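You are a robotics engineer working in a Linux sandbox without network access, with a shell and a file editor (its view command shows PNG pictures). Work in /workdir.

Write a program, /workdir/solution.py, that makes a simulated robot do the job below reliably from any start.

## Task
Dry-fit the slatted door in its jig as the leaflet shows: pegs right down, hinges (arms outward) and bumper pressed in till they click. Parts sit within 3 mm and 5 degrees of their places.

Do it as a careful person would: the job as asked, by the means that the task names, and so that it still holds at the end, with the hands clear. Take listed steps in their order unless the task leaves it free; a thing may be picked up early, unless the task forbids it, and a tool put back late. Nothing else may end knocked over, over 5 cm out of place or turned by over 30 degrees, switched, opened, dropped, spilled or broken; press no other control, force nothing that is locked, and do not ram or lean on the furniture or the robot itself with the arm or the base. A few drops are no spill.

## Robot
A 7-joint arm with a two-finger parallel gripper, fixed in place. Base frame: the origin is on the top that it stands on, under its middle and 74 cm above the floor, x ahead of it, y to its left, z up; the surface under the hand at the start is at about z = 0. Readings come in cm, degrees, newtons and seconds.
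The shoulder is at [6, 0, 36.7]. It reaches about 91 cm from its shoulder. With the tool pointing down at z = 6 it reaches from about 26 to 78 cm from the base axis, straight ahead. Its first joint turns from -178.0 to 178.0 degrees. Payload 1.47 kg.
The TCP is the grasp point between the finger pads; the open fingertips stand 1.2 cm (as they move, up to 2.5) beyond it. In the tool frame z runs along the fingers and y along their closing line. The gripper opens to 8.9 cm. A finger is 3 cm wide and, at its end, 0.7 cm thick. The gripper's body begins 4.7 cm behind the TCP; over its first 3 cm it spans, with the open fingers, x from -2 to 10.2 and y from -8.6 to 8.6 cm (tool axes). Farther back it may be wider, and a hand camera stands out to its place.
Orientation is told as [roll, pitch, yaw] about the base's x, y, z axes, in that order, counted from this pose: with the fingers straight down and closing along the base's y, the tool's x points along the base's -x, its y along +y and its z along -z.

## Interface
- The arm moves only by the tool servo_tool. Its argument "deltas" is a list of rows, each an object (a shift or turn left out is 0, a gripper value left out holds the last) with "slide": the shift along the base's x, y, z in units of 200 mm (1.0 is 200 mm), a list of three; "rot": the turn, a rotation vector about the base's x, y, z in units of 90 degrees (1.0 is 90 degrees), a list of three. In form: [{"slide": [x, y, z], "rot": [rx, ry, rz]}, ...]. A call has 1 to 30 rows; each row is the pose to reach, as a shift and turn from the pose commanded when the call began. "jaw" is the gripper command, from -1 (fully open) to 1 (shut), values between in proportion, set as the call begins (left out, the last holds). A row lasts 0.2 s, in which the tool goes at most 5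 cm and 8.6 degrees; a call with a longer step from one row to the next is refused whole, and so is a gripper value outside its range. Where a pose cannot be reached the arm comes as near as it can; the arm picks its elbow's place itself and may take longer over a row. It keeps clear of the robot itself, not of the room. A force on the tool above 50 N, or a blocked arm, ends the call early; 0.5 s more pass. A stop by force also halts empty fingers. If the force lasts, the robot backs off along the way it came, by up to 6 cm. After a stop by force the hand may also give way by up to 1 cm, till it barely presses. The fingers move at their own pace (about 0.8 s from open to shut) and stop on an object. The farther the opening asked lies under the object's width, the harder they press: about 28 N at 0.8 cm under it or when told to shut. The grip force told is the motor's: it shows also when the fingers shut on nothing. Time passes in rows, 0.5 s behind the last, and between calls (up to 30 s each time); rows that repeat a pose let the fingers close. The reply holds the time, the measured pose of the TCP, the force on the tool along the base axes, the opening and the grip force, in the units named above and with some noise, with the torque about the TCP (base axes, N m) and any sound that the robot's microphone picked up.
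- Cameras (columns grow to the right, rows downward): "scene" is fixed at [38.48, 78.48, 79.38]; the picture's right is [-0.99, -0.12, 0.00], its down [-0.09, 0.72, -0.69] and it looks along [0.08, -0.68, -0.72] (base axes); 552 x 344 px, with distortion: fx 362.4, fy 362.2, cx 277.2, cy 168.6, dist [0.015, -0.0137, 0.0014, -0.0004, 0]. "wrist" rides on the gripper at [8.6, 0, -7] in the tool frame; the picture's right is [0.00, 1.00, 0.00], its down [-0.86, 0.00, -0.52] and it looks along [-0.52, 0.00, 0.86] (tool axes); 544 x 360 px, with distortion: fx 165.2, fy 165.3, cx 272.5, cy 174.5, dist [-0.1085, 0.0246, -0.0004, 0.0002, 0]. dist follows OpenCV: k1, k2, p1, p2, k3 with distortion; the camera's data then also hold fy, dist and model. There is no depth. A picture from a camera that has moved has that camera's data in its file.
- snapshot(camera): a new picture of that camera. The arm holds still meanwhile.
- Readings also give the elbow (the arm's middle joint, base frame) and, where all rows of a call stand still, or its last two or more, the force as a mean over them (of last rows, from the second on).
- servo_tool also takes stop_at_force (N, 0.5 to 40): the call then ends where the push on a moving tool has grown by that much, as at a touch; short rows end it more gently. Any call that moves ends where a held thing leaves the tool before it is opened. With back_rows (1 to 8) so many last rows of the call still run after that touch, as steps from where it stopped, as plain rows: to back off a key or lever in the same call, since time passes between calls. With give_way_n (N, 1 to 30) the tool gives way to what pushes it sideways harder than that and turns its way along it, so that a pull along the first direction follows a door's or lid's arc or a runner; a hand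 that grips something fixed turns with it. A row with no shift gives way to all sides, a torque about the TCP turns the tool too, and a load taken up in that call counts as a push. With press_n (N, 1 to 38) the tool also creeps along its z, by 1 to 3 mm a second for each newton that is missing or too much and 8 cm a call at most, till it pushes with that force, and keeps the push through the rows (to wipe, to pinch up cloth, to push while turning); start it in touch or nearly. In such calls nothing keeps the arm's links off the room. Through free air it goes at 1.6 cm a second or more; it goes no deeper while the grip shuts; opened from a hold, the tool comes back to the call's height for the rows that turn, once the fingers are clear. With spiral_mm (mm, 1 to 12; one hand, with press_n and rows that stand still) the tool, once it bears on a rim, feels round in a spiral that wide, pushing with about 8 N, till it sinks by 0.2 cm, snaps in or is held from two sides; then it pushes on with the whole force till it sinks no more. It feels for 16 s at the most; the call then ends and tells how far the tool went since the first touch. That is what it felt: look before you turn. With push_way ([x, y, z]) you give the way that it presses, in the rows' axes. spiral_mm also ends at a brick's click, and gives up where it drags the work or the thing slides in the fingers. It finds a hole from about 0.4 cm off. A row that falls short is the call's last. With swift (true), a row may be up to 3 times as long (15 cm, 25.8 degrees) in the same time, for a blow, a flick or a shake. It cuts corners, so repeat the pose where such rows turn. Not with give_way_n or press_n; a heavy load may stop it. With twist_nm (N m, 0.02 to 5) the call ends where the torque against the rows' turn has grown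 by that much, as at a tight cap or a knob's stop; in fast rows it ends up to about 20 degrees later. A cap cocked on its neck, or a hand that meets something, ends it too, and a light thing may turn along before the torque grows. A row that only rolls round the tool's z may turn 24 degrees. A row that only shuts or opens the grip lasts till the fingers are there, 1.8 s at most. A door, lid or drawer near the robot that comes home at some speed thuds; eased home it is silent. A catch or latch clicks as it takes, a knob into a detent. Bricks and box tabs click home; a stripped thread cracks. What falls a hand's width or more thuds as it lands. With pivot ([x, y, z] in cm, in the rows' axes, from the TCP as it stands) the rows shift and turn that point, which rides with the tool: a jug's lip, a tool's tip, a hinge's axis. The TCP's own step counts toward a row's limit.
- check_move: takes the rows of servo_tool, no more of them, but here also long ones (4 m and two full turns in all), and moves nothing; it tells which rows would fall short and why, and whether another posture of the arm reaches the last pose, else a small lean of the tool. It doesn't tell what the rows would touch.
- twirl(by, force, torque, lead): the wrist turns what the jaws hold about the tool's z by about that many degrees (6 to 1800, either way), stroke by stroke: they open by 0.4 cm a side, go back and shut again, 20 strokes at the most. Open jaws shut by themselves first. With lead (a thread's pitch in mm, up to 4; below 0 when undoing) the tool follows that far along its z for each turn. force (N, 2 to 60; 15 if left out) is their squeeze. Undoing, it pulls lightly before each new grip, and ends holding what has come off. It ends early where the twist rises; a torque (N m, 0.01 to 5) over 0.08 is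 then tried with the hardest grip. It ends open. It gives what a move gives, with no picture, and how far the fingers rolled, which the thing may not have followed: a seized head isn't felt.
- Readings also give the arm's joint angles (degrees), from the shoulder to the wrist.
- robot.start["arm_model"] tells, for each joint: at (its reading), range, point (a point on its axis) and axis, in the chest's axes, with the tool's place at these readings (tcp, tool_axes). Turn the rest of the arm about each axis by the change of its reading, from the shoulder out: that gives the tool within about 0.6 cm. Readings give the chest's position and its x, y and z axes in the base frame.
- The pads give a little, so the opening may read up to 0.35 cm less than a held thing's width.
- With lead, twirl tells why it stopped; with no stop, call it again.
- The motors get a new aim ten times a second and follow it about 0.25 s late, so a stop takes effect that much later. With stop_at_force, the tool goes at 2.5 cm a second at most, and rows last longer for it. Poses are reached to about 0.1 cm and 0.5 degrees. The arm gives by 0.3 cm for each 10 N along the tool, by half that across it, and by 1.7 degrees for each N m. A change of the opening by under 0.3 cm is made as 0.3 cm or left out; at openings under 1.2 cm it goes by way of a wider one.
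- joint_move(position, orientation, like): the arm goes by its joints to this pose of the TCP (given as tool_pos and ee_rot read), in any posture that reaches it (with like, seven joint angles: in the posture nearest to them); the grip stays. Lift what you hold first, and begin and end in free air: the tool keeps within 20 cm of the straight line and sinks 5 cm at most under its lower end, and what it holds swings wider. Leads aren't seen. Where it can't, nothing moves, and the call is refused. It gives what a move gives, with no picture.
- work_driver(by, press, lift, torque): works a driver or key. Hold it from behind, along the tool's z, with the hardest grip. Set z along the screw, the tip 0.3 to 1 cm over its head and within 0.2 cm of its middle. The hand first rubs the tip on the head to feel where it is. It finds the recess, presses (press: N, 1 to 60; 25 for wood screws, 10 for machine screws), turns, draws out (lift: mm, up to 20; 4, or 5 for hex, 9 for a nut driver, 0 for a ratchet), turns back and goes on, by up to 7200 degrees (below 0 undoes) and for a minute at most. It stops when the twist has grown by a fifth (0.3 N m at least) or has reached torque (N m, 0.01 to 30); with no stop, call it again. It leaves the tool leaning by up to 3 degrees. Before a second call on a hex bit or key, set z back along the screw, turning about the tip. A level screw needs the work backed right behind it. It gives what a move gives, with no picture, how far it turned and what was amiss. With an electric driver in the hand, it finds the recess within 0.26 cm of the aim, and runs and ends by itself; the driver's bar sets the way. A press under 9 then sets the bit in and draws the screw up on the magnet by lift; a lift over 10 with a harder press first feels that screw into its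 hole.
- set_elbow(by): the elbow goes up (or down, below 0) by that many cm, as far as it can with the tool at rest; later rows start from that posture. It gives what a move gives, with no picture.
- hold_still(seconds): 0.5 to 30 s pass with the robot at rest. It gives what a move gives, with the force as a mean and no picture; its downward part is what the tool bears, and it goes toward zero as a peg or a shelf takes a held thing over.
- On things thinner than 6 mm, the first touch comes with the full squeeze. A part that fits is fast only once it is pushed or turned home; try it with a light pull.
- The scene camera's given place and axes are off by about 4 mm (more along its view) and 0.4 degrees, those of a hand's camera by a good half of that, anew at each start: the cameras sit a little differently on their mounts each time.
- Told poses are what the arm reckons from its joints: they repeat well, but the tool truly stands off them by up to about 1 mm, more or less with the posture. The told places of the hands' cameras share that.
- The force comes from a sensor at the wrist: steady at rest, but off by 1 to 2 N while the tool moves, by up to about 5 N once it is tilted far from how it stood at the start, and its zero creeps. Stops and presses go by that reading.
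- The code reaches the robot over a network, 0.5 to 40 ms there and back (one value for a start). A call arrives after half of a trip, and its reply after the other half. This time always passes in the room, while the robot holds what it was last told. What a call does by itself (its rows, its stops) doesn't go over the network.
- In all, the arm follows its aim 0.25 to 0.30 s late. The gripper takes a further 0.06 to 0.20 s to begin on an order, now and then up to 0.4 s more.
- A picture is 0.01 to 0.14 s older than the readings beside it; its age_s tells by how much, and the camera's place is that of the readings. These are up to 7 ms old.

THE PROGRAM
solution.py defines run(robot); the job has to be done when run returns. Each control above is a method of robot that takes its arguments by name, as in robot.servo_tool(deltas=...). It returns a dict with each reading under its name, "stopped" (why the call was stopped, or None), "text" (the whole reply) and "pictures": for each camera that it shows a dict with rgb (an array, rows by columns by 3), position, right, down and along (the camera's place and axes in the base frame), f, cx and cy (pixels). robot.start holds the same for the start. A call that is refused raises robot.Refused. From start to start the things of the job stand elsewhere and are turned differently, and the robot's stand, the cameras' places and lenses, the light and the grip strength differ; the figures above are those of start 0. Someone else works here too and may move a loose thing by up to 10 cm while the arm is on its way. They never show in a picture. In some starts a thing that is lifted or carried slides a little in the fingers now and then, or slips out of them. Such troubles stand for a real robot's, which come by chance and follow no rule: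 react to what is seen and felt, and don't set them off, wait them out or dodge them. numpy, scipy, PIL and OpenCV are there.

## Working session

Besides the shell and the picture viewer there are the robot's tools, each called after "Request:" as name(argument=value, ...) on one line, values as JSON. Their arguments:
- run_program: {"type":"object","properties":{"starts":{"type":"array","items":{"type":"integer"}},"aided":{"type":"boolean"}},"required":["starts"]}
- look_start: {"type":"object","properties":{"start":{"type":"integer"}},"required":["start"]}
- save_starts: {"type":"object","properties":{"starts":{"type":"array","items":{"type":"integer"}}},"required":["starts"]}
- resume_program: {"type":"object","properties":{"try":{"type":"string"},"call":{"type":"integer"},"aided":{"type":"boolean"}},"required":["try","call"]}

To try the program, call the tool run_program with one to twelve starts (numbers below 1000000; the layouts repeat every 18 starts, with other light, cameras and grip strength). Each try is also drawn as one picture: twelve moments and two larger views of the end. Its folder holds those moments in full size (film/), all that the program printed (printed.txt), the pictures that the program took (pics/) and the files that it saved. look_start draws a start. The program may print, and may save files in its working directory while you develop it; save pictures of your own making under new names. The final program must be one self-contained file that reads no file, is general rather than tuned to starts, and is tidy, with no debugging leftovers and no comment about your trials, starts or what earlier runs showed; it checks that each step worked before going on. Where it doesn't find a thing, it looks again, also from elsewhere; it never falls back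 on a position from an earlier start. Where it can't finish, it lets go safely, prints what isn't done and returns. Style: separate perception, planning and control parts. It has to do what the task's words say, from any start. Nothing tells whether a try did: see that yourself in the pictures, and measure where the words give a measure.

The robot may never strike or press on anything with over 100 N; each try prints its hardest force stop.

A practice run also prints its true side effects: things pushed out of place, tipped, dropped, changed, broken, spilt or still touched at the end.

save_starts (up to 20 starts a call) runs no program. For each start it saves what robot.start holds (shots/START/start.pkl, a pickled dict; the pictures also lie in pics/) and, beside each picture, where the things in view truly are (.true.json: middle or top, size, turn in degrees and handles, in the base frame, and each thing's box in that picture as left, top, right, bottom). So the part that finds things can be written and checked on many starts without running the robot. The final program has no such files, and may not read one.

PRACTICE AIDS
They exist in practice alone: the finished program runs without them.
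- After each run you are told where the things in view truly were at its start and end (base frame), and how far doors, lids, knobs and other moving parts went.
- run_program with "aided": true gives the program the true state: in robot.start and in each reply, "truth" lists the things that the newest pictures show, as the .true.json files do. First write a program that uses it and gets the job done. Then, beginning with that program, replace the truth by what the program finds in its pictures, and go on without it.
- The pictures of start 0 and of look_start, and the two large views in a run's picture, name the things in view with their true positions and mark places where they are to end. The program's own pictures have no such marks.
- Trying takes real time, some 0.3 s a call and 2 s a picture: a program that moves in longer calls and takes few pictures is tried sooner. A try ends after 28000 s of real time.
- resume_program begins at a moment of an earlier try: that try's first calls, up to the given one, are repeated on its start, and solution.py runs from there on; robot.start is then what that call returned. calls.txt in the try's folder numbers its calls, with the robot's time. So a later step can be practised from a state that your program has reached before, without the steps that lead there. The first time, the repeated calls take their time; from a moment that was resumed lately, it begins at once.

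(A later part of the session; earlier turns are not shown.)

Request:
run_program(starts=[1026,1032], aided=true)

```text
start 1026: the program ran to its end; ended at 2084 s after 1068 calls; force stops 0; side effects: none; picture: runs/043_start1026/film.png
truly, at the start (base frame, cm): door jig middle [48.8, 7.8, 1.4], turned 135.0 degrees; hinge stile middle [68.9, -11.6, 2.1], turned 135.0 degrees; bumper stile middle [63.2, -6.0, 2.1], turned 135.0 degrees; half-lap rail middle [73.0, -18.5, 2.1], turned -135.0 degrees; half-lap rail middle [78.3, -23.8, 2.1], turned -135.0 degrees; walnut slat middle [29.6, 16.8, 1.8], turned -135.0 degrees; walnut slat middle [26.0, 20.4, 1.8], turned -135.0 degrees; walnut slat middle [22.5, 23.9, 1.8], turned -135.0 degrees; walnut slat middle [19.0, 27.4, 1.8], turned -135.0 degrees; walnut slat middle [15.4, 31.0, 1.8], turned -135.0 degrees; corner peg middle [35.0, 27.9, 3.0], turned 135.0 degrees; corner peg middle [32.2, 30.8, 3.0], turned 135.0 degrees; corner peg middle [29.4, 33.6, 3.0], turned 135.0 degrees; press-in hinge middle [40.9, 32.0, 4.5], turned 135.0 degrees; press-in hinge middle [34.5, 38.3, 4.5], turned 135.0 degrees; push-in bumper middle [29.4, 43.5, 2.6], turned 135.0 degrees
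truly, at the end (base frame, cm): door jig middle [48.8, 7.8, 1.4], turned 135.0 degrees; hinge stile middle [55.6, 1.1, 3.0], turned 135.0 degrees; bumper stile middle [42.1, 14.6, 3.0], turned 135.0 degrees; half-lap rail middle [39.1, -2.0, 3.0], turned 135.0 degrees; half-lap rail middle [58.6, 17.5, 3.0], turned -45.0 degrees; walnut slat middle [54.7, 13.7, 3.3], turned 135.0 degrees; walnut slat middle [51.7, 10.8, 3.3], turned 135.0 degrees; walnut slat middle [49.0, 8.0, 3.7], turned 135.0 degrees; walnut slat middle [18.7, 27.3, 1.8], turned -133.0 degrees; walnut slat middle [15.4, 31.0, 1.8], turned -135.0 degrees; corner peg middle [35.0, 27.9, 3.0], turned 135.0 degrees; corner peg middle [32.2, 30.8, 3.0], turned 135.0 degrees; press-in hinge middle [40.9, 32.0, 4.5], turned 135.0 degrees; press-in hinge middle [34.5, 38.3, 4.5], turned 135.0 degrees; slat parts board middle [27.6, 29.0, 1.3], turned 135.0 degrees; door leaflet middle [32.6, -22.6, 13.3], turned 132.0 degrees
oo many setbacks')
                             ^^^^^^^^^^^^^^^^^^^^^^^^^^^^^^^^^^^^^^^
RuntimeError: too many setbacks

calls 1068 real 6827 cpu 206 setbacks 10

start 1032: the program ran to its end; ended at 1305 s after 737 calls; force stops 1, the hardest at 50 N; side effects: none; picture: runs/043_start1032/film.png
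truly, at the start (base frame, cm): door jig middle [55.9, 7.8, 1.4], turned 135.0 degrees; hinge stile middle [75.9, -11.6, 2.1], turned 135.0 degrees; bumper stile middle [70.3, -5.9, 2.1], turned 135.0 degrees; half-lap rail middle [80.0, -18.5, 2.1], turned -135.0 degrees; half-lap rail middle [85.3, -23.8, 2.1], turned -135.0 degrees; walnut slat middle [36.6, 16.8, 1.8], turned -135.0 degrees; walnut slat middle [33.1, 20.4, 1.8], turned -135.0 degrees; walnut slat middle [29.6, 23.9, 1.8], turned -135.0 degrees; walnut slat middle [26.0, 27.4, 1.8], turned -135.0 degrees; walnut slat middle [22.5, 31.0, 1.8], turned -135.0 degrees; corner peg middle [44.9, 25.1, 3.0], turned 135.0 degrees; corner peg middle [42.1, 27.9, 3.0], turned 135.0 degrees; corner peg middle [39.2, 30.8, 3.0], turned 135.0 degrees; corner peg middle [36.4, 33.6, 3.0], turned 135.0 degrees; press-in hinge middle [47.9, 32.0, 4.5], turned 135.0 degrees; press-in hinge middle [41.6, 38.3, 4.5], turned 135.0 degrees
truly, at the end (base frame, cm): door jig middle [55.6, 7.6, 1.4], turned 135.0 degrees; hinge stile middle [62.4, 0.9, 3.0], turned 135.0 degrees; bumper stile middle [48.9, 14.3, 3.0], turned 135.0 degrees; half-lap rail middle [45.9, -2.1, 3.0], turned 135.0 degrees; half-lap rail middle [65.3, 17.4, 3.0], turned 135.0 degrees; walnut slat middle [61.6, 13.5, 3.3], turned 135.0 degrees; walnut slat middle [58.6, 10.5, 3.3], turned 135.0 degrees; walnut slat middle [55.7, 7.5, 3.7], turned -45.0 degrees; walnut slat middle [25.9, 27.3, 1.8], turned -135.0 degrees; walnut slat middle [22.5, 31.0, 1.8], turned -135.0 degrees; corner peg middle [44.9, 25.1, 3.0], turned 135.0 degrees; corner peg middle [42.1, 27.9, 3.0], turned 135.0 degrees; corner peg middle [39.2, 30.8, 3.0],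 turned 135.0 degrees; corner peg middle [36.4, 33.6, 3.0], turned 135.0 degrees; press-in hinge middle [47.9, 32.0, 4.5], turned 135.0 degrees; press-in hinge middle [41.6, 38.3, 4.5], turned 135.0 degrees
oo many setbacks')
                             ^^^^^^^^^^^^^^^^^^^^^^^^^^^^^^^^^^^^^^^
RuntimeError: too many setbacks

calls 737 real 3694 cpu 170 setbacks 10
```

```bash
cd /workdir; sed -n '/PERCH/,$p' runs/043_start1032/log.txt | grep -v "last look\|gripped\|stock" | cut -c1-150 | head -150
```

```text
45 PERCH 0 0.35 0 1
60 in hand 0.84 [-0.01 0.04 0.00 | 0.1 0.0 0.1] drift 0.04 0.02 jig 0.56
62   lowered True [0.03 0.02 0.61 | 0.1 0.2 -0.3] [-0.1 -0.4 -0.4] [0.15, -0.03, 0.03]
68   top at 0.38 hinge stile 0
76   perch 0.76 [0.26 0.03 0.11 | 0.0 -7.0 0.1]
76   perch 0.54 [0.14 0.02 0.16 | 0.2 -2.0 0.6]
76   perch 0.42 [0.18 0.04 0.04 | -0.0 7.7 -0.1]
76   perch 0.48 [0.09 0.03 0.09 | -0.3 -1.1 0.8]
76   perch 0.54 [0.14 0.02 0.16 | 0.2 -2.0 0.6]
76   perch 0.54 [0.14 0.01 0.18 | 0.4 -1.9 0.6]
76 MOVE hinge stile 0.64 [-9.52 0.03 5.52 | 173.0 -0.0 90.1]
91 in hand 0.85 [0.01 0.05 -0.00 | 0.3 -0.1 0.2] drift 0.04 0.02 jig 0.53
93   lowered True [-0.00 0.05 0.11 | 0.3 -0.0 -0.2] [ 0.1 -0.5 -0.2] [0.08, 0.14, 0.0]
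98   home? hinge stile 0.78 True [-0.07 -0.01 0.02 | -0.0 -0.0 -0.1] 0.12
101   top at 0.11 hinge stile 0
102 DONE 0 hinge stile 168.2
102 PERCH 1 0 0.4 1
117 in hand 0.80 [-0.01 0.05 0.00 | 0.1 0.0 -0.0] drift 0.06 0.04 jig 0.59
119   lowered True [-0.01 -0.04 0.41 | -0.1 0.5 -0.2] [-0.3 -0.4  1.2] [0.01, 0.07, -0.01]
125   top at 0.38 bumper stile 0
133   perch 0.38 [0.05 -0.18 0.14 | -0.5 -7.9 -0.2]
133   perch 0.60 [-0.02 -0.24 0.08 | -1.1 0.2 -0.2]
133   perch 0.53 [-0.05 -0.28 0.15 | -0.7 5.8 -0.2]
133   perch 0.79 [-0.03 -0.37 0.12 | -0.9 0.4 -0.2]
133   perch 0.60 [-0.02 -0.24 0.08 | -1.1 0.2 -0.2]
133   perch 0.29 [-0.02 0.01 0.06 | -0.6 0.1 -0.2]
133 MOVE bumper stile 0.63 [9.51 0.34 5.55 | -179.6 0.9 -90.2]
147 in hand 0.82 [-0.01 0.04 -0.01 | -0.1 -0.5 0.2] drift 0.06 0.05 jig 0.66
149   lowered True [-0.01 -0.05 0.10 | -0.1 0.1 -0.0] [ 0.2 -0.8  0.8] [0.02, 0.12, -0.09]
154   home? bumper stile 0.78 True [0.02 0.03 0.01 | 0.0 -0.0 -0.1] 0.07
157   top at 0.07 bumper stile 0
158 DONE 1 bumper stile 249.9
158 PERCH 2 0.35 0 1
174 in hand 0.79 [-0.03 0.03 0.06 | 0.1 -0.2 0.2] drift 0.05 0.03 jig 0.56
176   lowered True [0.23 -0.03 0.94 | 0.1 -0.0 0.1] [ 0.   0.  -0.3] [0.03, 0.03, 0.02]
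182   top at 0.94 rail 0
190   perch 0.77 [0.28 -0.04 0.05 | -0.1 -0.8 0.2]
190   perch 0.78 [0.31 -0.04 0.06 | -0.2 -0.5 0.3]
190   perch 0.41 [-0.42 -0.04 0.04 | -0.1 1.5 0.4]
190   perch 0.25 [0.03 0.02 0.14 | -22.2 -0.4 0.2]
190   perch 0.78 [0.31 -0.04 0.06 | -0.2 -0.5 0.3]
190   perch 0.29 [0.13 -0.02 0.03 | 22.1 0.4 -0.2]
190 MOVE rail 0.61 [0.28 13.70 6.10 | -179.8 0.5 -179.8]
204 in hand 0.84 [-0.02 0.03 -0.02 | 0.0 0.1 0.1] drift 0.03 0.01 jig 0.61
206   lowered True [-0.05 0.00 0.63 | -0.0 -0.6 0.2] [ 0.7 -0.2  0.6] [-0.04, -0.03, 0.0]
207   spiral 0.02 [-0.87 -0.19  6.23] stopped in row 5: it sank and bears again, or is h
212   home? rail 0.83 True [0.07 0.10 -0.00 | 0.0 -0.0 -0.2] 0.16
215   top at 0.10 rail 0
216 DONE 2 rail 344.6
226 review [0.68] [0.01 0.02 -0.00 | -0.0 0.0 0.0] 0.02
231 dragged [66.86 -23.50 5.85 | 180.0 -25.5 -20.0] [82.16 -27.68 5.83 | 179.9 -24.9 -20.0] [ 3.1 -1.2  5.4] None
239 inspect rail 0.80(-30.1,9.3,2.0 T0) 0.32(-30.4,6.3,2.0 T0) 0.30(-29.9,12.3,1.9 T0)
239 PERCH 3 0 -0.35 1
253 in hand 0.87 [0.02 0.04 0.04 | 0.0 -0.4 0.2] drift 0.03 0.03 jig 0.44
255   lowered True [-0.01 -0.00 0.73 | 0.0 0.1 0.1] [ 0.4 -0.2 -0.1] [0.03, 0.02, 0.01]
261   top at 0.44 rail 0
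269   perch 0.33 [-0.19 -0.01 0.07 | -0.0 -2.8 -0.4]
269   perch 0.34 [-0.00 0.01 0.03 | -0.2 -0.4 -0.1]
269   perch 0.31 [0.19 -0.01 0.12 | -0.1 2.5 0.4]
269   perch 0.26 [0.08 -0.01 0.02 | -10.4 0.0 -0.8]
269   perch 0.34 [-0.00 0.01 0.03 | -0.2 -0.4 -0.1]
269   perch 0.50 [0.06 -0.13 0.03 | 9.7 0.3 -0.2]
269 MOVE rail 0.63 [0.02 -14.28 5.53 | 170.3 -0.3 179.7]
277 SETBACK the rail is not as it was seen
284 inspect rail 0.64(0.0,-13.5,2.9 T1) 0.54(0.0,-13.7,2.9 T0) 0.29(-4.4,-13.4,2.7 T4)
286   home? rail 0.87 True [0.06 0.25 0.00 | -0.0 0.0 0.2] 0.30
290   top at 0.09 rail 0
291 DONE 3 rail 467.3
291 PERCH 8 0.3 0 1
305 in hand 0.63 [-0.01 0.03 0.00 | 0.0 -0.2 0.2] drift 0.04 0.01 jig 0.36
307   lowered True [-0.02 0.07 1.38 | 0.2 0.3 0.3] [ 0.3 -0.2  0.6] [0.05, 0.04, 0.0]
313   top at 1.37 slat 0
321   perch 0.41 [-0.06 -0.09 0.00 | 0.1 -9.3 -0.3]
321   perch 0.51 [0.19 -0.11 -0.07 | -0.0 -0.2 -0.3]
321   perch 0.30 [-0.17 -0.10 -0.00 | 0.0 9.7 -0.1]
321   perch 0.40 [0.24 -0.04 -0.02 | -54.1 0.2 0.2]
321   perch 0.51 [0.19 -0.11 -0.07 | -0.0 -0.2 -0.3]
321   perch 0.27 [-0.06 -0.13 -0.04 | 54.5 0.3 -0.0]
321 MOVE slat 0.73 [0.13 -8.47 6.96 | -180.0 0.2 179.6]
335 in hand 0.73 [0.05 0.05 0.02 | 0.0 -0.5 0.3] drift 0.04 0.02 jig 0.39
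337   lowered True [-0.02 0.07 1.17 | -0.1 0.3 0.2] [-0.2  0.2  1.4] [0.01, 0.07, 0.03]
338   spiral 0.42 [-0.86  0.24  7.53] stopped in row 5: it sank and bears again, or is h
345   slid? 0.73 0.73 [-0.04 0.01 -0.01 | 0.0 0.6 0.1]
345 in hand 0.73 [-0.04 0.01 -0.01 | 0.0 0.6 0.1] drift 0.02 0.01 jig 0.34
347   lowered True [-0.06 0.11 1.05 | -0.1 0.3 0.4] [-0.1 -0.4  0.8] [0.04, -0.03, 0.0]
348   spiral 0.29 [-0.92 -0.11  7.41] stopped in row 5: it sank and bears again, or is h
355   slid? 0.72 0.72 [-0.05 0.01 -0.02 | 0.0 0.6 0.1]
355 in hand 0.72 [-0.05 0.01 -0.02 | 0.0 0.6 0.1] drift 0.04 0.02 jig 0.35
357   lowered True [-0.05 0.05 0.92 | -0.0 0.3 -0.0] [ 0.6 -0.2  0.7] [0.09, 0.09, -0.01]
358   spiral 0.23 [-0.87  0.35  7.32] stopped in row 5: it sank and bears again, or is h
363   home? slat 0.40 False [0.13 0.29 0.03 | -0.0 -0.3 0.9] 0.45
367   home? slat 0.51 False [0.06 0.43 0.08 | 0.1 -0.4 0.1] 0.48
376 review [0.63] [-0.00 0.28 -0.00 | -0.0 0.0 0.1] 0.30
378   home? slat 0.57 False [0.07 -0.13 0.09 | 0.3 -0.1 1.6] 0.37
381   home? slat 0.38 False [0.07 -0.13 0.09 | 0.3 -0.1 1.6] 0.37
381 SETBACK the slat is not as it was seen
387 inspect slat 0.55(-0.5,-8.2,3.5 T2) 0.46(-0.1,-8.3,3.2 T0) 0.37(4.3,-8.3,3.1 T0)
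389   home? slat 0.78 True [-0.39 -0.01 -0.00 | 0.0 0.0 0.3] 0.40
392   home? slat 0.54 True [-0.39 0.05 0.00 | -0.0 0.0 -0.5] 0.41
401 review [0.66] [0.01 0.27 -0.00 | -0.0 0.0 0.0] 0.02
401 MOVE slat 0.61 [-0.45 -8.27 5.42 | -180.0 -0.0 179.3]
416 in hand 0.62 [-0.00 0.01 -0.02 | 0.0 -0.2 0.0] drift 0.04 0.02 jig 0.52
418   lowered False [-0.08 0.05 -0.19 | 0.1 0.5 0.1] [-1.3 -0.9  5.8] [0.25, 0.37, 0.06]
423   home? slat 0.72 True [0.09 0.07 -0.00 | 0.0 -0.0 -0.1] 0.12
426   top at 0.13 slat 0
427 DONE 8 slat 674.4
427 PERCH 9 -0.3 0 0
441 in hand 0.75 [-0.01 0.03 0.01 | 0.0 -0.2 0.2] drift 0.07 0.01 jig 0.55
443   lowered True [-0.08 0.01 1.19 | 0.2 -0.0 -0.2] [ 0.1 -0.4  0.9] [0.01, 0.02, -0.01]
448   home? slat 0.59 False [0.09 -0.00 0.02 | 0.0 -0.4 0.7] 0.16
452   home? slat 0.44 False [0.06 0.03 0.11 | 0.2 0.0 0.4] 0.16
456   top at 0.73 slat 0
464   perch 0.18 [-0.03 0.04 0.04 | 0.3 -5.1 -0.3]
464   perch 0.42 [-0.26 0.03 0.03 | 0.4 1.5 0.2]
464   perch 0.44 [-0.23 0.01 0.02 | 0.8 5.1 -0.4]
464   perch 0.20 [-0.09 -0.07 -0.03 | -35.9 0.4 0.7]
464   perch 0.42 [-0.26 0.03 0.03 | 0.4 1.5 0.2]
464   perch 0.18 [-0.14 -0.05 0.06 | 35.6 0.3 1.3]
464 MOVE slat 0.62 [-0.03 -4.15 6.17 | 179.0 -5.1 179.9]
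479 in hand 0.72 [0.01 0.03 0.01 | 0.0 0.5 0.1] drift 0.05 0.02 jig 0.54
481   lowered True [-0.03 0.09 1.30 | 0.2 -0.6 -0.4] [-0.1  0.   0.1] [0.01, -0.01, 0.01]
482   spiral 0.11 [-2.4   0.12  6.59] stopped in row 5: it sank and bears again, or is h
487   home? slat 0.73 True [0.10 0.13 -0.00 | 0.0 -0.0 0.1] 0.17
490   top at 0.10 slat 0
491 DONE 9 slat 765.5
501 review [0.64] [-0.01 0.24 -0.00 | -0.0 0.0 0.0] 0.06
501 PERCH 10 0 0.3 1
515 in hand 0.73 [0.11 0.03 0.00 | 0.0 0.0 0.2] drift 0.08 0.03 jig 0.55
517   lowered True [-0.02 0.02 1.22 | -0.2 0.1 0.0] [ 0.1 -0.2  0.4] [0.04, 0.02, 0.01]
523   top at 0.99 slat 0
532   perch 0.34 [0.00 -0.09 -0.02 | -0.0 -6.7 0.3]
532   perch 0.39 [-0.01 -0.07 0.03 | -0.0 -0.1 0.3]
532   perch 0.29 [0.09 -0.09 -0.02 | -0.0 6.6 -0.1]
532   perch 0.40 [-0.00 0.02 0.00 | -43.7 -0.2 0.2]
532   perch 0.39 [-0.01 -0.07 0.03 | -0.0 -0.1 0.3]
532   perch 0.26 [0.06 -0.03 -0.04 | 44.7 -0.0 0.0]
532 MOVE slat 1.43 [34.95 9.37 4.02 | 180.0 -0.0 -90.0]
548 in hand 0.76 [0.03 0.03 0.01 | 0.0 0.2 0.2] drift 0.07 0.02 jig 0.41
551   lowered True [-0.01 0.01 2.12 | 0.1 -0.1 0.1] [0.1 0.2 1.4] [0.06, 0.02, 0.02]
552   spiral 2.02 [-0.39 -0.85  7.94] None
559   slid? 0.73 0.73 [0.05 -0.01 -0.05 | -0.0 -0.3 -0.1]
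559 in hand 0.73 [0.05 -0.01 -0.05 | -0.0 -0.3 -0.1] drift 0.09 0.03 jig 0.39
562   lowered True [0.02 -0.06 2.05 | -0.2 0.3 -0.2] [-0.4 -0.6  0.9] [0.05, 0.0, -0.01]
563   spiral 1.91 [-0.29 -1.2   7.76] None
570   slid? 0.72 0.72 [0.04 0.00 -0.06 | 0.0 -0.7 0.0]
570 in hand 0.72 [0.04 0.00 -0.06 | 0.0 -0.7 0.0] drift 0.10 0.03 jig 0.38
572   lowered True [-0.01 -0.00 1.99 | 0.2 0.6 -0.2] [-0.4 -0.3  0.8] [0.01, -0.02, -0.01]
573   spiral 1.90 [-0.45 -1.26  7.92] None
581 in hand 0.58 [-0.01 0.00 0.00 | 0.0 0.0 -0.1] drift 0.02 0.02 jig 0.37
583   lowered True [-0.05 -0.08 -0.16 | -0.2 0.0 0.1] [ 0.4 -0.7  0.7] [0.08, 0.06, 0.01]
```

```bash
cd /workdir && grep -E "^(27[0-7]) " runs/043_start1032/trace.txt | cut -c1-300; sed -n '/^27[0-7] /p' runs/043_start1032/log.txt | cut -c1-150;  sed -n '/^583/,$p' runs/043_start1032/log.txt | grep -v "stock" | cut -c1-170 | head -50
```

```text
270 17 {} [66.52 18.49 10.44 | 170.2 -0.4 -45.4] [66.54, 18.47, 10.45] [ 0.2 -0.5  0. ] 8.87 [24.5 55.2 -9.3 70.3  3.3 63.5 62.3] []
271 1 {'jaw': -0.3033707865168538} [66.52 18.49 10.44 | 170.2 -0.4 -45.4] [66.52, 18.5, 10.46] [ 0.15 -0.27  0.15] 5.76 [24.5 55.2 -9.3 70.3  3.3 63.5 62.3] []
274 17 {'stop_at_force': 7} [65.95 17.80 5.55 | 170.2 -0.4 -45.1] [65.98, 17.83, 5.56] [ 0.4 -0.4  0.3] 5.76 [24.1 58.8 -9.  72.4  3.7 57.8 62.1] []
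275 1 {'jaw': 1.0} [65.95 17.80 5.55 | 170.2 -0.4 -45.1] [66.5, 18.43, 6.39] [4.54 3.7  5.12] 0.0 [24.1 58.8 -8.8 71.   3.7 58.5 62. ] ['stops so far: 1, the hardest at 50 N', 'stopped in row 1: the force on the tool passed its limit at 50 N (the readings are from after the stop); the commanded pose
276 1 {'jaw': -0.3033707865168538} [66.50 18.43 6.39 | 171.0 -0.4 -45.1] [66.42, 18.5, 6.22] [-0.2  -0.82  1.38] 5.76 [24.2 58.9 -8.7 71.   3.7 58.5 62. ] ['stops so far: 1, the hardest at 50 N']
277 2 {} [66.98 19.05 11.23 | 171.0 -0.4 -45.1] [67.03, 19.02, 11.26] [0.4 0.  0.1] 5.76 [24.4 55.2 -9.  68.9  3.4 64.2 62.1] ['stops so far: 1, the hardest at 50 N']
273 last look rail 0.64 moved 0.06 0.2
275 gripped 0.00 of 4.50 [4.54 3.7  5.12] off 1.19 0.82
277 SETBACK the rail is not as it was seen
583   lowered True [-0.05 -0.08 -0.16 | -0.2 0.0 0.1] [ 0.4 -0.7  0.7] [0.08, 0.06, 0.01]
596 review [0.67] [-0.01 0.25 -0.00 | -0.0 0.0 0.1] 0.04
596 SETBACK the slat is not as it was seen
602 inspect slat 0.61(35.0,7.1,1.8 T9) 0.28(35.1,13.0,1.9 T10) 0.23(35.0,0.0,1.7 T7)
602 MOVE slat 1.47 [34.96 9.55 4.02 | -180.0 0.0 -90.5]
606 last look slat 0.62 moved 0.10 0.3
608 gripped 2.00 of 2.00 [ 0.13 -0.49  0.08] off 0.04 0.31
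616 in hand 0.81 [-0.04 0.02 -0.01 | 0.0 -0.1 0.1] drift 0.10 0.02 jig 0.50
619   lowered True [0.00 0.08 2.08 | -0.2 0.3 0.0] [-1.4 -0.6  3.3] [0.07, 0.08, 0.02]
620   spiral 1.97 [-0.32 -1.2   7.86] None
627   slid? 0.78 0.78 [0.06 -0.01 -0.04 | -0.0 -0.8 -0.1]
627 in hand 0.78 [0.06 -0.01 -0.04 | -0.0 -0.8 -0.1] drift 0.10 0.02 jig 0.43
629   lowered True [0.10 -0.04 2.09 | 0.1 0.6 -0.3] [ 0.1 -0.5  0.7] [0.02, -0.02, 0.01]
630   spiral 1.91 [-0.24 -0.98  7.83] None
637   slid? 0.69 0.69 [0.06 0.00 -0.05 | 0.0 -1.0 0.0]
637 in hand 0.69 [0.06 0.00 -0.05 | 0.0 -1.0 0.0] drift 0.09 0.03 jig 0.51
640   lowered True [0.03 -0.05 1.97 | -0.1 0.6 -0.3] [ 0.4 -0.7  0.6] [0.04, 0.03, 0.03]
641   spiral 1.86 [-0.51 -1.38  7.9 ] None
650 in hand 0.79 [-0.01 -0.01 -0.08 | -0.0 -1.5 -0.0] drift 0.02 0.02 jig 0.40
652   lowered True [0.01 0.00 -0.01 | 0.0 -0.1 -0.1] [ 0.1 -0.5  0.8] [0.04, 0.05, 0.02]
664 elbow [ 172.  -31. -163.  104.  -12.   47. -150.] [   8.   29.    0.  104.   -0.   46. -157.] 59.39 59.67028584810172
666 review [0.71] [0.01 0.23 -0.00 | -0.0 0.0 0.1] 0.06
666 SETBACK the slat is not as it was seen
674 inspect slat 0.60(35.0,7.1,1.8 T2) 0.26(34.9,0.8,1.8 T2) 0.20(35.0,13.9,1.9 T2)
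674 SETBACK the slat cannot be reached
674 SETBACK the slat cannot be reached
684 review [0.67] [0.01 0.26 -0.00 | 0.0 -0.0 -0.0] 0.06
688 elbow [ 151.  -14. -115.  143.  -24.   33. -139.] [  38.    5.    0.  144.   -0.   30. -157.] 64.6 65.3642087175943
698 elbow [ 175.  -51. -138.   93.  -41.   52.  -52.] [ 29.  41.   0.  96.  -0.  43. -76.] 52.1 55.30549771537404
702 elbow [ 175.  -65. -114.   98.  -66.   65.  -82.] [  46.   37.    0.  103.   -0.   40. -119.] 47.29 56.8255252339574
706 travel trouble False None [ 175.  -57. -115.  111.  -63.   59.  176.] [ 53.  29.   0. 117.  -0.  34. 158.]
723 jig [55.64 7.55 -0.00 | 0.1 0.1 135.0] mount [0.01 0.17 0.39 | 0.1 -0.1 0.1] ['[29.96 -0.34 0.02 | -0.0 -0.0 -0.1]', '[-31.60 -0.66 -0.04 | -0.0 -0.0 -0.1]']
723    hinge stile 0.78(-9.6,0.0,2.9 T0)
723    bumper stile 0.78(9.5,0.1,2.9 T0)
723    rail 0.83(0.0,13.9,2.9 T0) 0.87(-0.0,-13.7,2.9 T0)
723    slat 0.73(0.0,-4.1,3.2 T0) 0.72(0.0,-8.3,3.2 T0) 0.45(-0.1,0.1,3.2 T0) 0.71(40.0,6.9,1.8 T0) 0.62(34.9,7.1,1.8 T0)
723    peg 0.61(19.9,-4.8,3.0 T0) 0.59(24.0,-4.8,3.0 T0) 0.47(27.9,-4.9,3.0 T0) 0.54(32.0,-4.9,3.0 T0)
723    hinge 0.56(22.6,-11.8,4.6 T0) 0.49(31.6,-11.9,4.5 T0)
723    bumper 1.03(38.9,-11.9,2.6 T0)
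725   home? slat 0.49 True [0.05 0.08 0.00 | 0.0 -0.0 0.5] 0.16
729   top at 1.00 slat 0
737   perch 0.11 [0.04 -0.14 -0.05 | 0.3 -6.9 -0.7]
737   perch 0.29 [-0.12 -0.15 0.04 | 0.1 -0.0 -0.6]
737   perch 0.25 [0.17 -0.12 -0.07 | 0.2 6.5 -0.1]
737   perch 0.23 [0.07 -0.09 0.04 | -45.0 0.1 -0.6]
737   perch 0.29 [-0.12 -0.15 0.04 | 0.1 -0.0 -0.6]
737   perch 0.40 [0.05 -0.02 -0.02 | 45.2 -0.2 -0.5]
737 SETBACK the slat cannot be reached
737 SETBACK the slat cannot be reached
737 SETBACK the slat cannot be reached
```

```bash
cd /workdir && sed -n '/PERCH/,$p' runs/043_start1026/log.txt | grep -v "last look\|gripped\|stock\|  perch\|slid" | cut -c1-130 | head -135
```

```text
45 PERCH 0 0.35 0 1
59 in hand 0.81 [-0.02 0.05 -0.00 | 0.0 0.1 -0.1] drift 0.02 0.01 jig 0.54
61   lowered True [0.03 0.00 0.58 | 0.2 -0.0 -0.2] [-0.2 -0.2 -0.1] [0.11, -0.03, 0.02]
67   top at 0.41 hinge stile 0
75 MOVE hinge stile 0.65 [-9.66 0.01 5.46 | 172.1 -0.0 90.7]
89 in hand 0.79 [-0.13 0.06 0.01 | 0.5 -0.1 0.1] drift 0.03 0.02 jig 0.55
91   lowered True [0.01 -0.02 0.09 | 0.5 0.0 -0.1] [-0.1 -0.1  0.4] [-0.11, 0.17, -0.02]
96   home? hinge stile 0.82 True [0.03 -0.02 0.01 | -0.0 -0.0 -0.0] 0.04
99   top at 0.12 hinge stile 0
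100 DONE 0 hinge stile 168.1
100 PERCH 1 0 0.4 1
115 in hand 0.78 [0.01 0.05 0.01 | -0.1 -0.1 0.1] drift 0.05 0.03 jig 0.49
117   lowered True [0.04 -0.05 0.43 | 0.1 0.4 -0.1] [0.4 0.4 0. ] [-0.15, 0.19, -0.07]
123   top at 0.43 bumper stile 0
131 MOVE bumper stile 0.63 [9.56 0.44 5.54 | -180.0 1.1 -90.0]
145 in hand 0.80 [-0.01 0.05 0.05 | -0.0 0.2 -0.1] drift 0.02 0.02 jig 0.46
148   lowered True [0.03 -0.02 0.00 | 0.1 0.0 -0.1] [ 0.6 -1.   1.3] [-0.01, 0.14, -0.05]
153   home? bumper stile 0.80 True [-0.06 -0.03 -0.00 | -0.0 0.0 -0.1] 0.11
156   top at 0.08 bumper stile 0
157 DONE 1 bumper stile 251.4
157 PERCH 2 0.35 0 1
171 in hand 0.87 [0.01 0.04 0.03 | 0.1 -0.3 0.1] drift 0.04 0.03 jig 0.63
173   lowered True [-0.03 0.02 0.95 | -0.3 0.0 -0.3] [ 0.1 -0.3  0. ] [0.05, 0.01, 0.0]
179   top at 0.98 rail 0
187 MOVE rail 0.61 [0.45 13.72 6.13 | -179.6 0.1 -179.9]
201 in hand 0.86 [-0.02 0.04 0.04 | 0.0 -0.1 0.2] drift 0.04 0.02 jig 0.65
203   lowered True [-0.07 0.01 0.04 | -0.1 -0.0 -0.2] [-0.5 -0.1 -0.1] [0.01, -0.07, 0.01]
208   home? rail 0.84 True [-0.07 0.03 0.00 | 0.0 -0.0 -0.1] 0.08
211   top at 0.10 rail 0
212 DONE 2 rail 330.1
217 dragged [68.83 -18.17 5.75 | 179.9 -15.4 -18.5] [79.08 -24.12 5.74 | 179.9 -14.9 -18.4] [ 2.1 -0.5  4.5] None
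225 inspect rail 0.83(-32.7,3.7,2.2 T0) 0.40(-30.7,1.6,2.2 T0) 0.18(-36.0,7.1,2.2 T0)
225 PERCH 3 0 -0.35 1
240 in hand 0.89 [-0.00 0.04 -0.00 | -0.1 -0.2 0.1] drift 0.07 0.04 jig 0.66
243   lowered True [0.10 0.03 0.51 | -0.2 0.2 -0.2] [-0.1 -0.4 -1. ] [0.06, 0.0, 0.01]
249   top at 0.08 rail 0
250 DONE 3 rail 390.3
250 PERCH 8 0.3 0 1
264 in hand 0.66 [-0.01 0.04 0.01 | 0.0 0.3 0.0] drift 0.01 0.02 jig 0.60
267   lowered True [-0.00 0.05 1.29 | -0.3 -0.4 0.0] [-0.4 -0.5  0.2] [0.01, -0.05, -0.03]
273   top at 0.13 slat 0
274 DONE 8 slat 425.0
274 PERCH 9 -0.3 0 0
288 in hand 0.70 [0.01 0.04 0.01 | 0.0 0.3 -0.1] drift 0.06 0.04 jig 0.58
290   lowered True [-0.00 -0.00 1.31 | -0.2 -0.2 -0.2] [-0.1 -0.2  0.2] [0.01, -0.04, 0.01]
295   home? slat 0.55 True [-0.06 -0.02 0.00 | 0.0 -0.0 0.1] 0.06
298   top at 0.78 slat 0
306 MOVE slat 0.62 [0.18 -4.13 6.04 | -179.9 -5.7 -179.8]
320 in hand 0.69 [-0.01 0.04 -0.02 | 0.0 -0.8 0.1] drift 0.06 0.03 jig 0.58
322   lowered True [-0.03 0.01 0.55 | -0.1 -0.4 0.0] [-0.7 -0.4  0. ] [-0.01, -0.06, -0.03]
323   spiral -0.12 [-2.59 -1.05  7.87] None
328   home? slat 0.63 True [0.17 0.06 -0.00 | -0.0 0.0 -0.4] 0.22
331   top at 0.12 slat 0
332 DONE 9 slat 520.8
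342 review [0.65] [-0.01 -0.03 0.00 | -0.0 0.0 -0.1] 0.06
342 PERCH 10 0 0.3 1
356 in hand 0.64 [0.01 0.05 0.01 | 0.0 0.2 0.0] drift 0.09 0.02 jig 0.70
359   lowered True [-0.04 -0.04 1.20 | 0.2 -0.2 0.3] [-0.4 -0.1  0.5] [-0.01, -0.07, 0.01]
365   top at 0.97 slat 0
373 MOVE slat 0.61 [0.08 0.12 6.24 | -179.9 -0.1 179.9]
381 SETBACK the slat is not as it was seen
388 inspect slat 0.27(0.1,0.1,3.2 T0) 0.26(-0.2,-0.5,2.9 T16) 0.23(-4.2,-0.5,3.1 T8)
424 inspect slat 0.30(-0.8,-0.2,3.1 T16) 0.28(0.2,-0.9,4.4 T15) 0.23(0.1,-0.0,3.2 T0)
430 inspect slat 0.32(-0.5,-0.5,3.0 T12) 0.27(0.1,0.0,3.2 T0) 0.22(4.2,-0.5,3.0 T12)
436 inspect slat 0.37(-0.0,-8.2,3.4 T1) 0.31(-5.2,-0.2,2.9 T22) 0.23(-1.2,-0.3,3.1 T12)
442 inspect slat 0.31(0.2,-4.1,3.5 T16) 0.27(0.0,-0.0,3.2 T0) 0.25(0.8,-0.9,4.5 T38)
454 MOVE slat 0.76 [35.02 7.20 4.01 | 180.0 0.0 -90.2]
469 in hand 0.63 [0.02 0.05 0.02 | 0.0 0.0 0.1] drift 0.08 0.03 jig 0.69
472   lowered True [-0.02 0.07 2.02 | -0.0 -0.0 0.0] [-0.4 -0.1  1.4] [0.03, 0.01, 0.0]
473   spiral 1.90 [-0.31 -0.43  8.01] None
480 in hand 0.64 [0.02 0.02 0.00 | 0.0 -0.7 0.1] drift 0.07 0.02 jig 0.71
483   lowered True [-0.02 -0.02 1.94 | -0.0 0.0 0.0] [-0.1 -0.5  1.4] [0.12, 0.05, 0.01]
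484   spiral 1.72 [-0.34 -0.34  8.11] None
491 in hand 0.56 [0.03 0.01 -0.01 | 0.0 -1.2 0.1] drift 0.07 0.03 jig 0.70
494   lowered True [-0.02 0.12 1.76 | 0.2 0.7 0.0] [-0.3  0.2  1.3] [0.0, -0.03, 0.01]
495   spiral 1.61 [-0.21 -0.54  8.07] None
504 in hand 0.60 [-0.00 -0.03 -0.01 | -0.0 -0.0 -0.2] drift 0.04 0.04 jig 0.52
506   lowered True [-0.00 -0.05 -0.34 | 0.0 0.1 0.1] [-0.1 -0.1  0.5] [0.04, -0.01, -0.01]
519 review [0.67] [-0.03 -0.02 0.00 | -0.0 0.0 -0.0] 0.05
525 inspect slat 0.26(-0.0,0.1,3.7 T9) 0.24(0.0,0.0,3.2 T0) 0.22(0.9,-0.4,3.3 T15)
525 SETBACK the slat is not as it was seen
531 inspect slat 0.61(35.0,7.1,1.8 T6) 0.30(35.0,10.4,1.9 T7) 0.27(35.0,0.6,1.7 T4)
531 MOVE slat 0.76 [35.08 7.23 4.02 | 180.0 -0.0 -89.6]
547 in hand 0.72 [0.03 0.05 0.03 | 0.0 0.3 0.1] drift 0.12 0.04 jig 0.67
550   lowered True [0.01 -0.04 2.04 | 0.3 -0.3 0.2] [-0.6  0.4  1.5] [0.01, -0.04, -0.01]
551   spiral 1.93 [-0.36 -0.38  7.99] None
558 in hand 0.70 [-0.00 -0.00 -0.01 | -0.0 -0.0 -0.1] drift 0.13 0.04 jig 0.67
560   lowered True [0.08 -0.10 2.00 | -0.2 0.0 0.2] [-0.2 -0.1  1.9] [-0.06, -0.06, -0.02]
561   spiral 1.85 [-0.39 -0.23  7.91] None
568 in hand 0.64 [0.01 -0.00 -0.02 | -0.0 -0.9 -0.0] drift 0.11 0.03 jig 0.69
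570   lowered True [0.02 -0.06 1.92 | -0.0 0.4 -0.2] [-0.7  0.1  1.6] [-0.11, -0.13, -0.04]
571   spiral 1.75 [-0.53 -0.64  7.91] None
580 in hand 0.60 [0.01 -0.00 -0.02 | -0.0 -0.4 -0.0] drift 0.05 0.03 jig 0.54
582   lowered True [-0.02 0.00 -0.26 | 0.1 -0.1 0.1] [-0.3 -0.1  1.2] [0.0, -0.01, -0.01]
595 review [0.67] [-0.01 -0.01 0.00 | -0.0 0.0 -0.0] 0.02
601 inspect slat 0.32(0.1,-0.5,3.7 T7) 0.25(0.0,-0.1,3.2 T0) 0.22(4.0,0.2,3.4 T37)
601 SETBACK the slat is not as it was seen
607 inspect slat 0.58(35.1,7.3,1.8 T1) 0.31(35.2,3.3,1.7 T4) 0.27(35.1,11.5,1.8 T3)
607 MOVE slat 0.76 [35.09 7.25 4.02 | 180.0 0.0 -89.6]
622 in hand 0.67 [0.01 0.04 0.02 | 0.0 0.4 0.0] drift 0.12 0.04 jig 0.66
625   lowered True [-0.01 -0.02 2.05 | 0.1 -0.2 -0.3] [-0.9  0.2  1.9] [0.0, -0.02, 0.01]
626   spiral 1.92 [-0.65 -0.35  8.07] None
633 in hand 0.60 [-0.01 0.00 -0.01 | 0.0 -0.4 -0.1] drift 0.13 0.05 jig 0.67
635   lowered True [0.03 -0.03 1.95 | 0.0 0.7 -0.1] [-0.8 -0.1  1. ] [-0.03, -0.08, -0.02]
636   spiral 1.83 [-0.74 -0.51  8.05] None
643 in hand 0.62 [0.01 0.02 -0.02 | 0.0 -1.0 0.1] drift 0.12 0.03 jig 0.68
646   lowered True [0.01 -0.06 1.88 | 0.1 0.2 -0.1] [-0.5 -0.5  2. ] [-0.1, -0.15, -0.03]
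647   spiral 1.68 [-0.71 -0.85  7.94] None
656 in hand 0.51 [-0.00 -0.01 -0.01 | -0.0 0.2 -0.0] drift 0.05 0.03 jig 0.55
658   lowered True [-0.02 -0.07 -0.25 | -0.1 -0.3 -0.2] [-0.2 -0.4  0.7] [0.05, -0.07, 0.0]
671 review [0.67] [-0.01 -0.03 0.00 | -0.0 0.0 -0.0] 0.03
677 inspect slat 0.32(0.1,-0.5,3.7 T6) 0.25(-2.6,-0.1,3.0 T6) 0.23(0.0,-0.1,3.2 T0)
677 SETBACK the slat is not as it was seen
686 review [0.68] [-0.00 -0.03 0.00 | -0.0 0.0 -0.1] 0.05
700 elbow [ 22.  30.  28. 120. -24.  35. -68.] [ 51.  26.   0. 122.   0.  32. -84.] 59.69 60.66492103948331
718 jig [48.75 7.80 -0.00 | -0.0 -0.1 135.0] mount [0.00 -0.10 -0.37 | 0.1 -0.1 -0.0] ['[29.99 -0.01 -0.03 | -0.0 -0.0 -0.1]', '[-
718    hinge stile 0.82(-9.5,-0.0,2.9 T0)
718    bumper stile 0.80(9.6,-0.0,2.9 T0)
718    rail 0.84(-0.0,13.8,2.9 T0) 0.89(-0.0,-13.7,2.9 T0)
718    slat 0.66(0.0,-8.3,3.2 T0) 0.63(0.2,-4.2,3.2 T0) 0.66(35.1,7.2,1.8 T0) 0.62(40.0,7.2,1.8 T0)
718    peg 0.52(20.0,-4.5,3.0 T0) 0.47(24.0,-4.5,3.0 T0) 0.47(28.0,-4.4,3.0 T0) 0.45(32.0,-4.5,3.0 T0)
718    hinge 0.57(22.7,-11.5,4.5 T0) 0.44(31.7,-11.5,4.5 T0)
718    bumper 0.93(39.0,-11.5,2.5 T0)
718 MOVE slat 0.76 [35.05 7.16 4.02 | 180.0 -0.0 -89.7]
733 in hand 0.68 [0.01 0.04 0.02 | 0.0 0.2 0.0] drift 0.11 0.03 jig 0.64
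736   lowered True [0.00 -0.06 1.99 | -0.0 -0.4 -0.2] [-0.2 -0.1  1. ] [0.06, -0.08, 0.01]
737   spiral 1.87 [-0.6  -0.81  7.82] None
744 in hand 0.70 [0.02 0.01 -0.01 | 0.0 -0.6 -0.0] drift 0.11 0.04 jig 0.66
746   lowered True [-0.01 -0.07 1.96 | 0.0 0.2 -0.3] [-0.5 -0.4  1.6] [0.0, -0.1, -0.01]
747   spiral 1.77 [-0.49 -0.57  7.84] None
754 in hand 0.68 [0.02 0.00 -0.01 | 0.0 -0.7 0.1] drift 0.11 0.04 jig 0.65
756   lowered True [0.00 -0.03 1.82 | -0.3 0.7 -0.3] [-0.2 -0.3  1.1] [-0.03, -0.04, -0.01]
757   spiral 1.68 [-0.25 -0.93  7.89] None
766 in hand 0.63 [-0.01 -0.01 -0.02 | -0.0 0.1 -0.2] drift 0.05 0.03 jig 0.53
769   lowered True [0.02 -0.04 -0.34 | 0.0 0.3 -0.1] [ 0.1 -0.2  0.6] [0.0, -0.03, 0.01]
```

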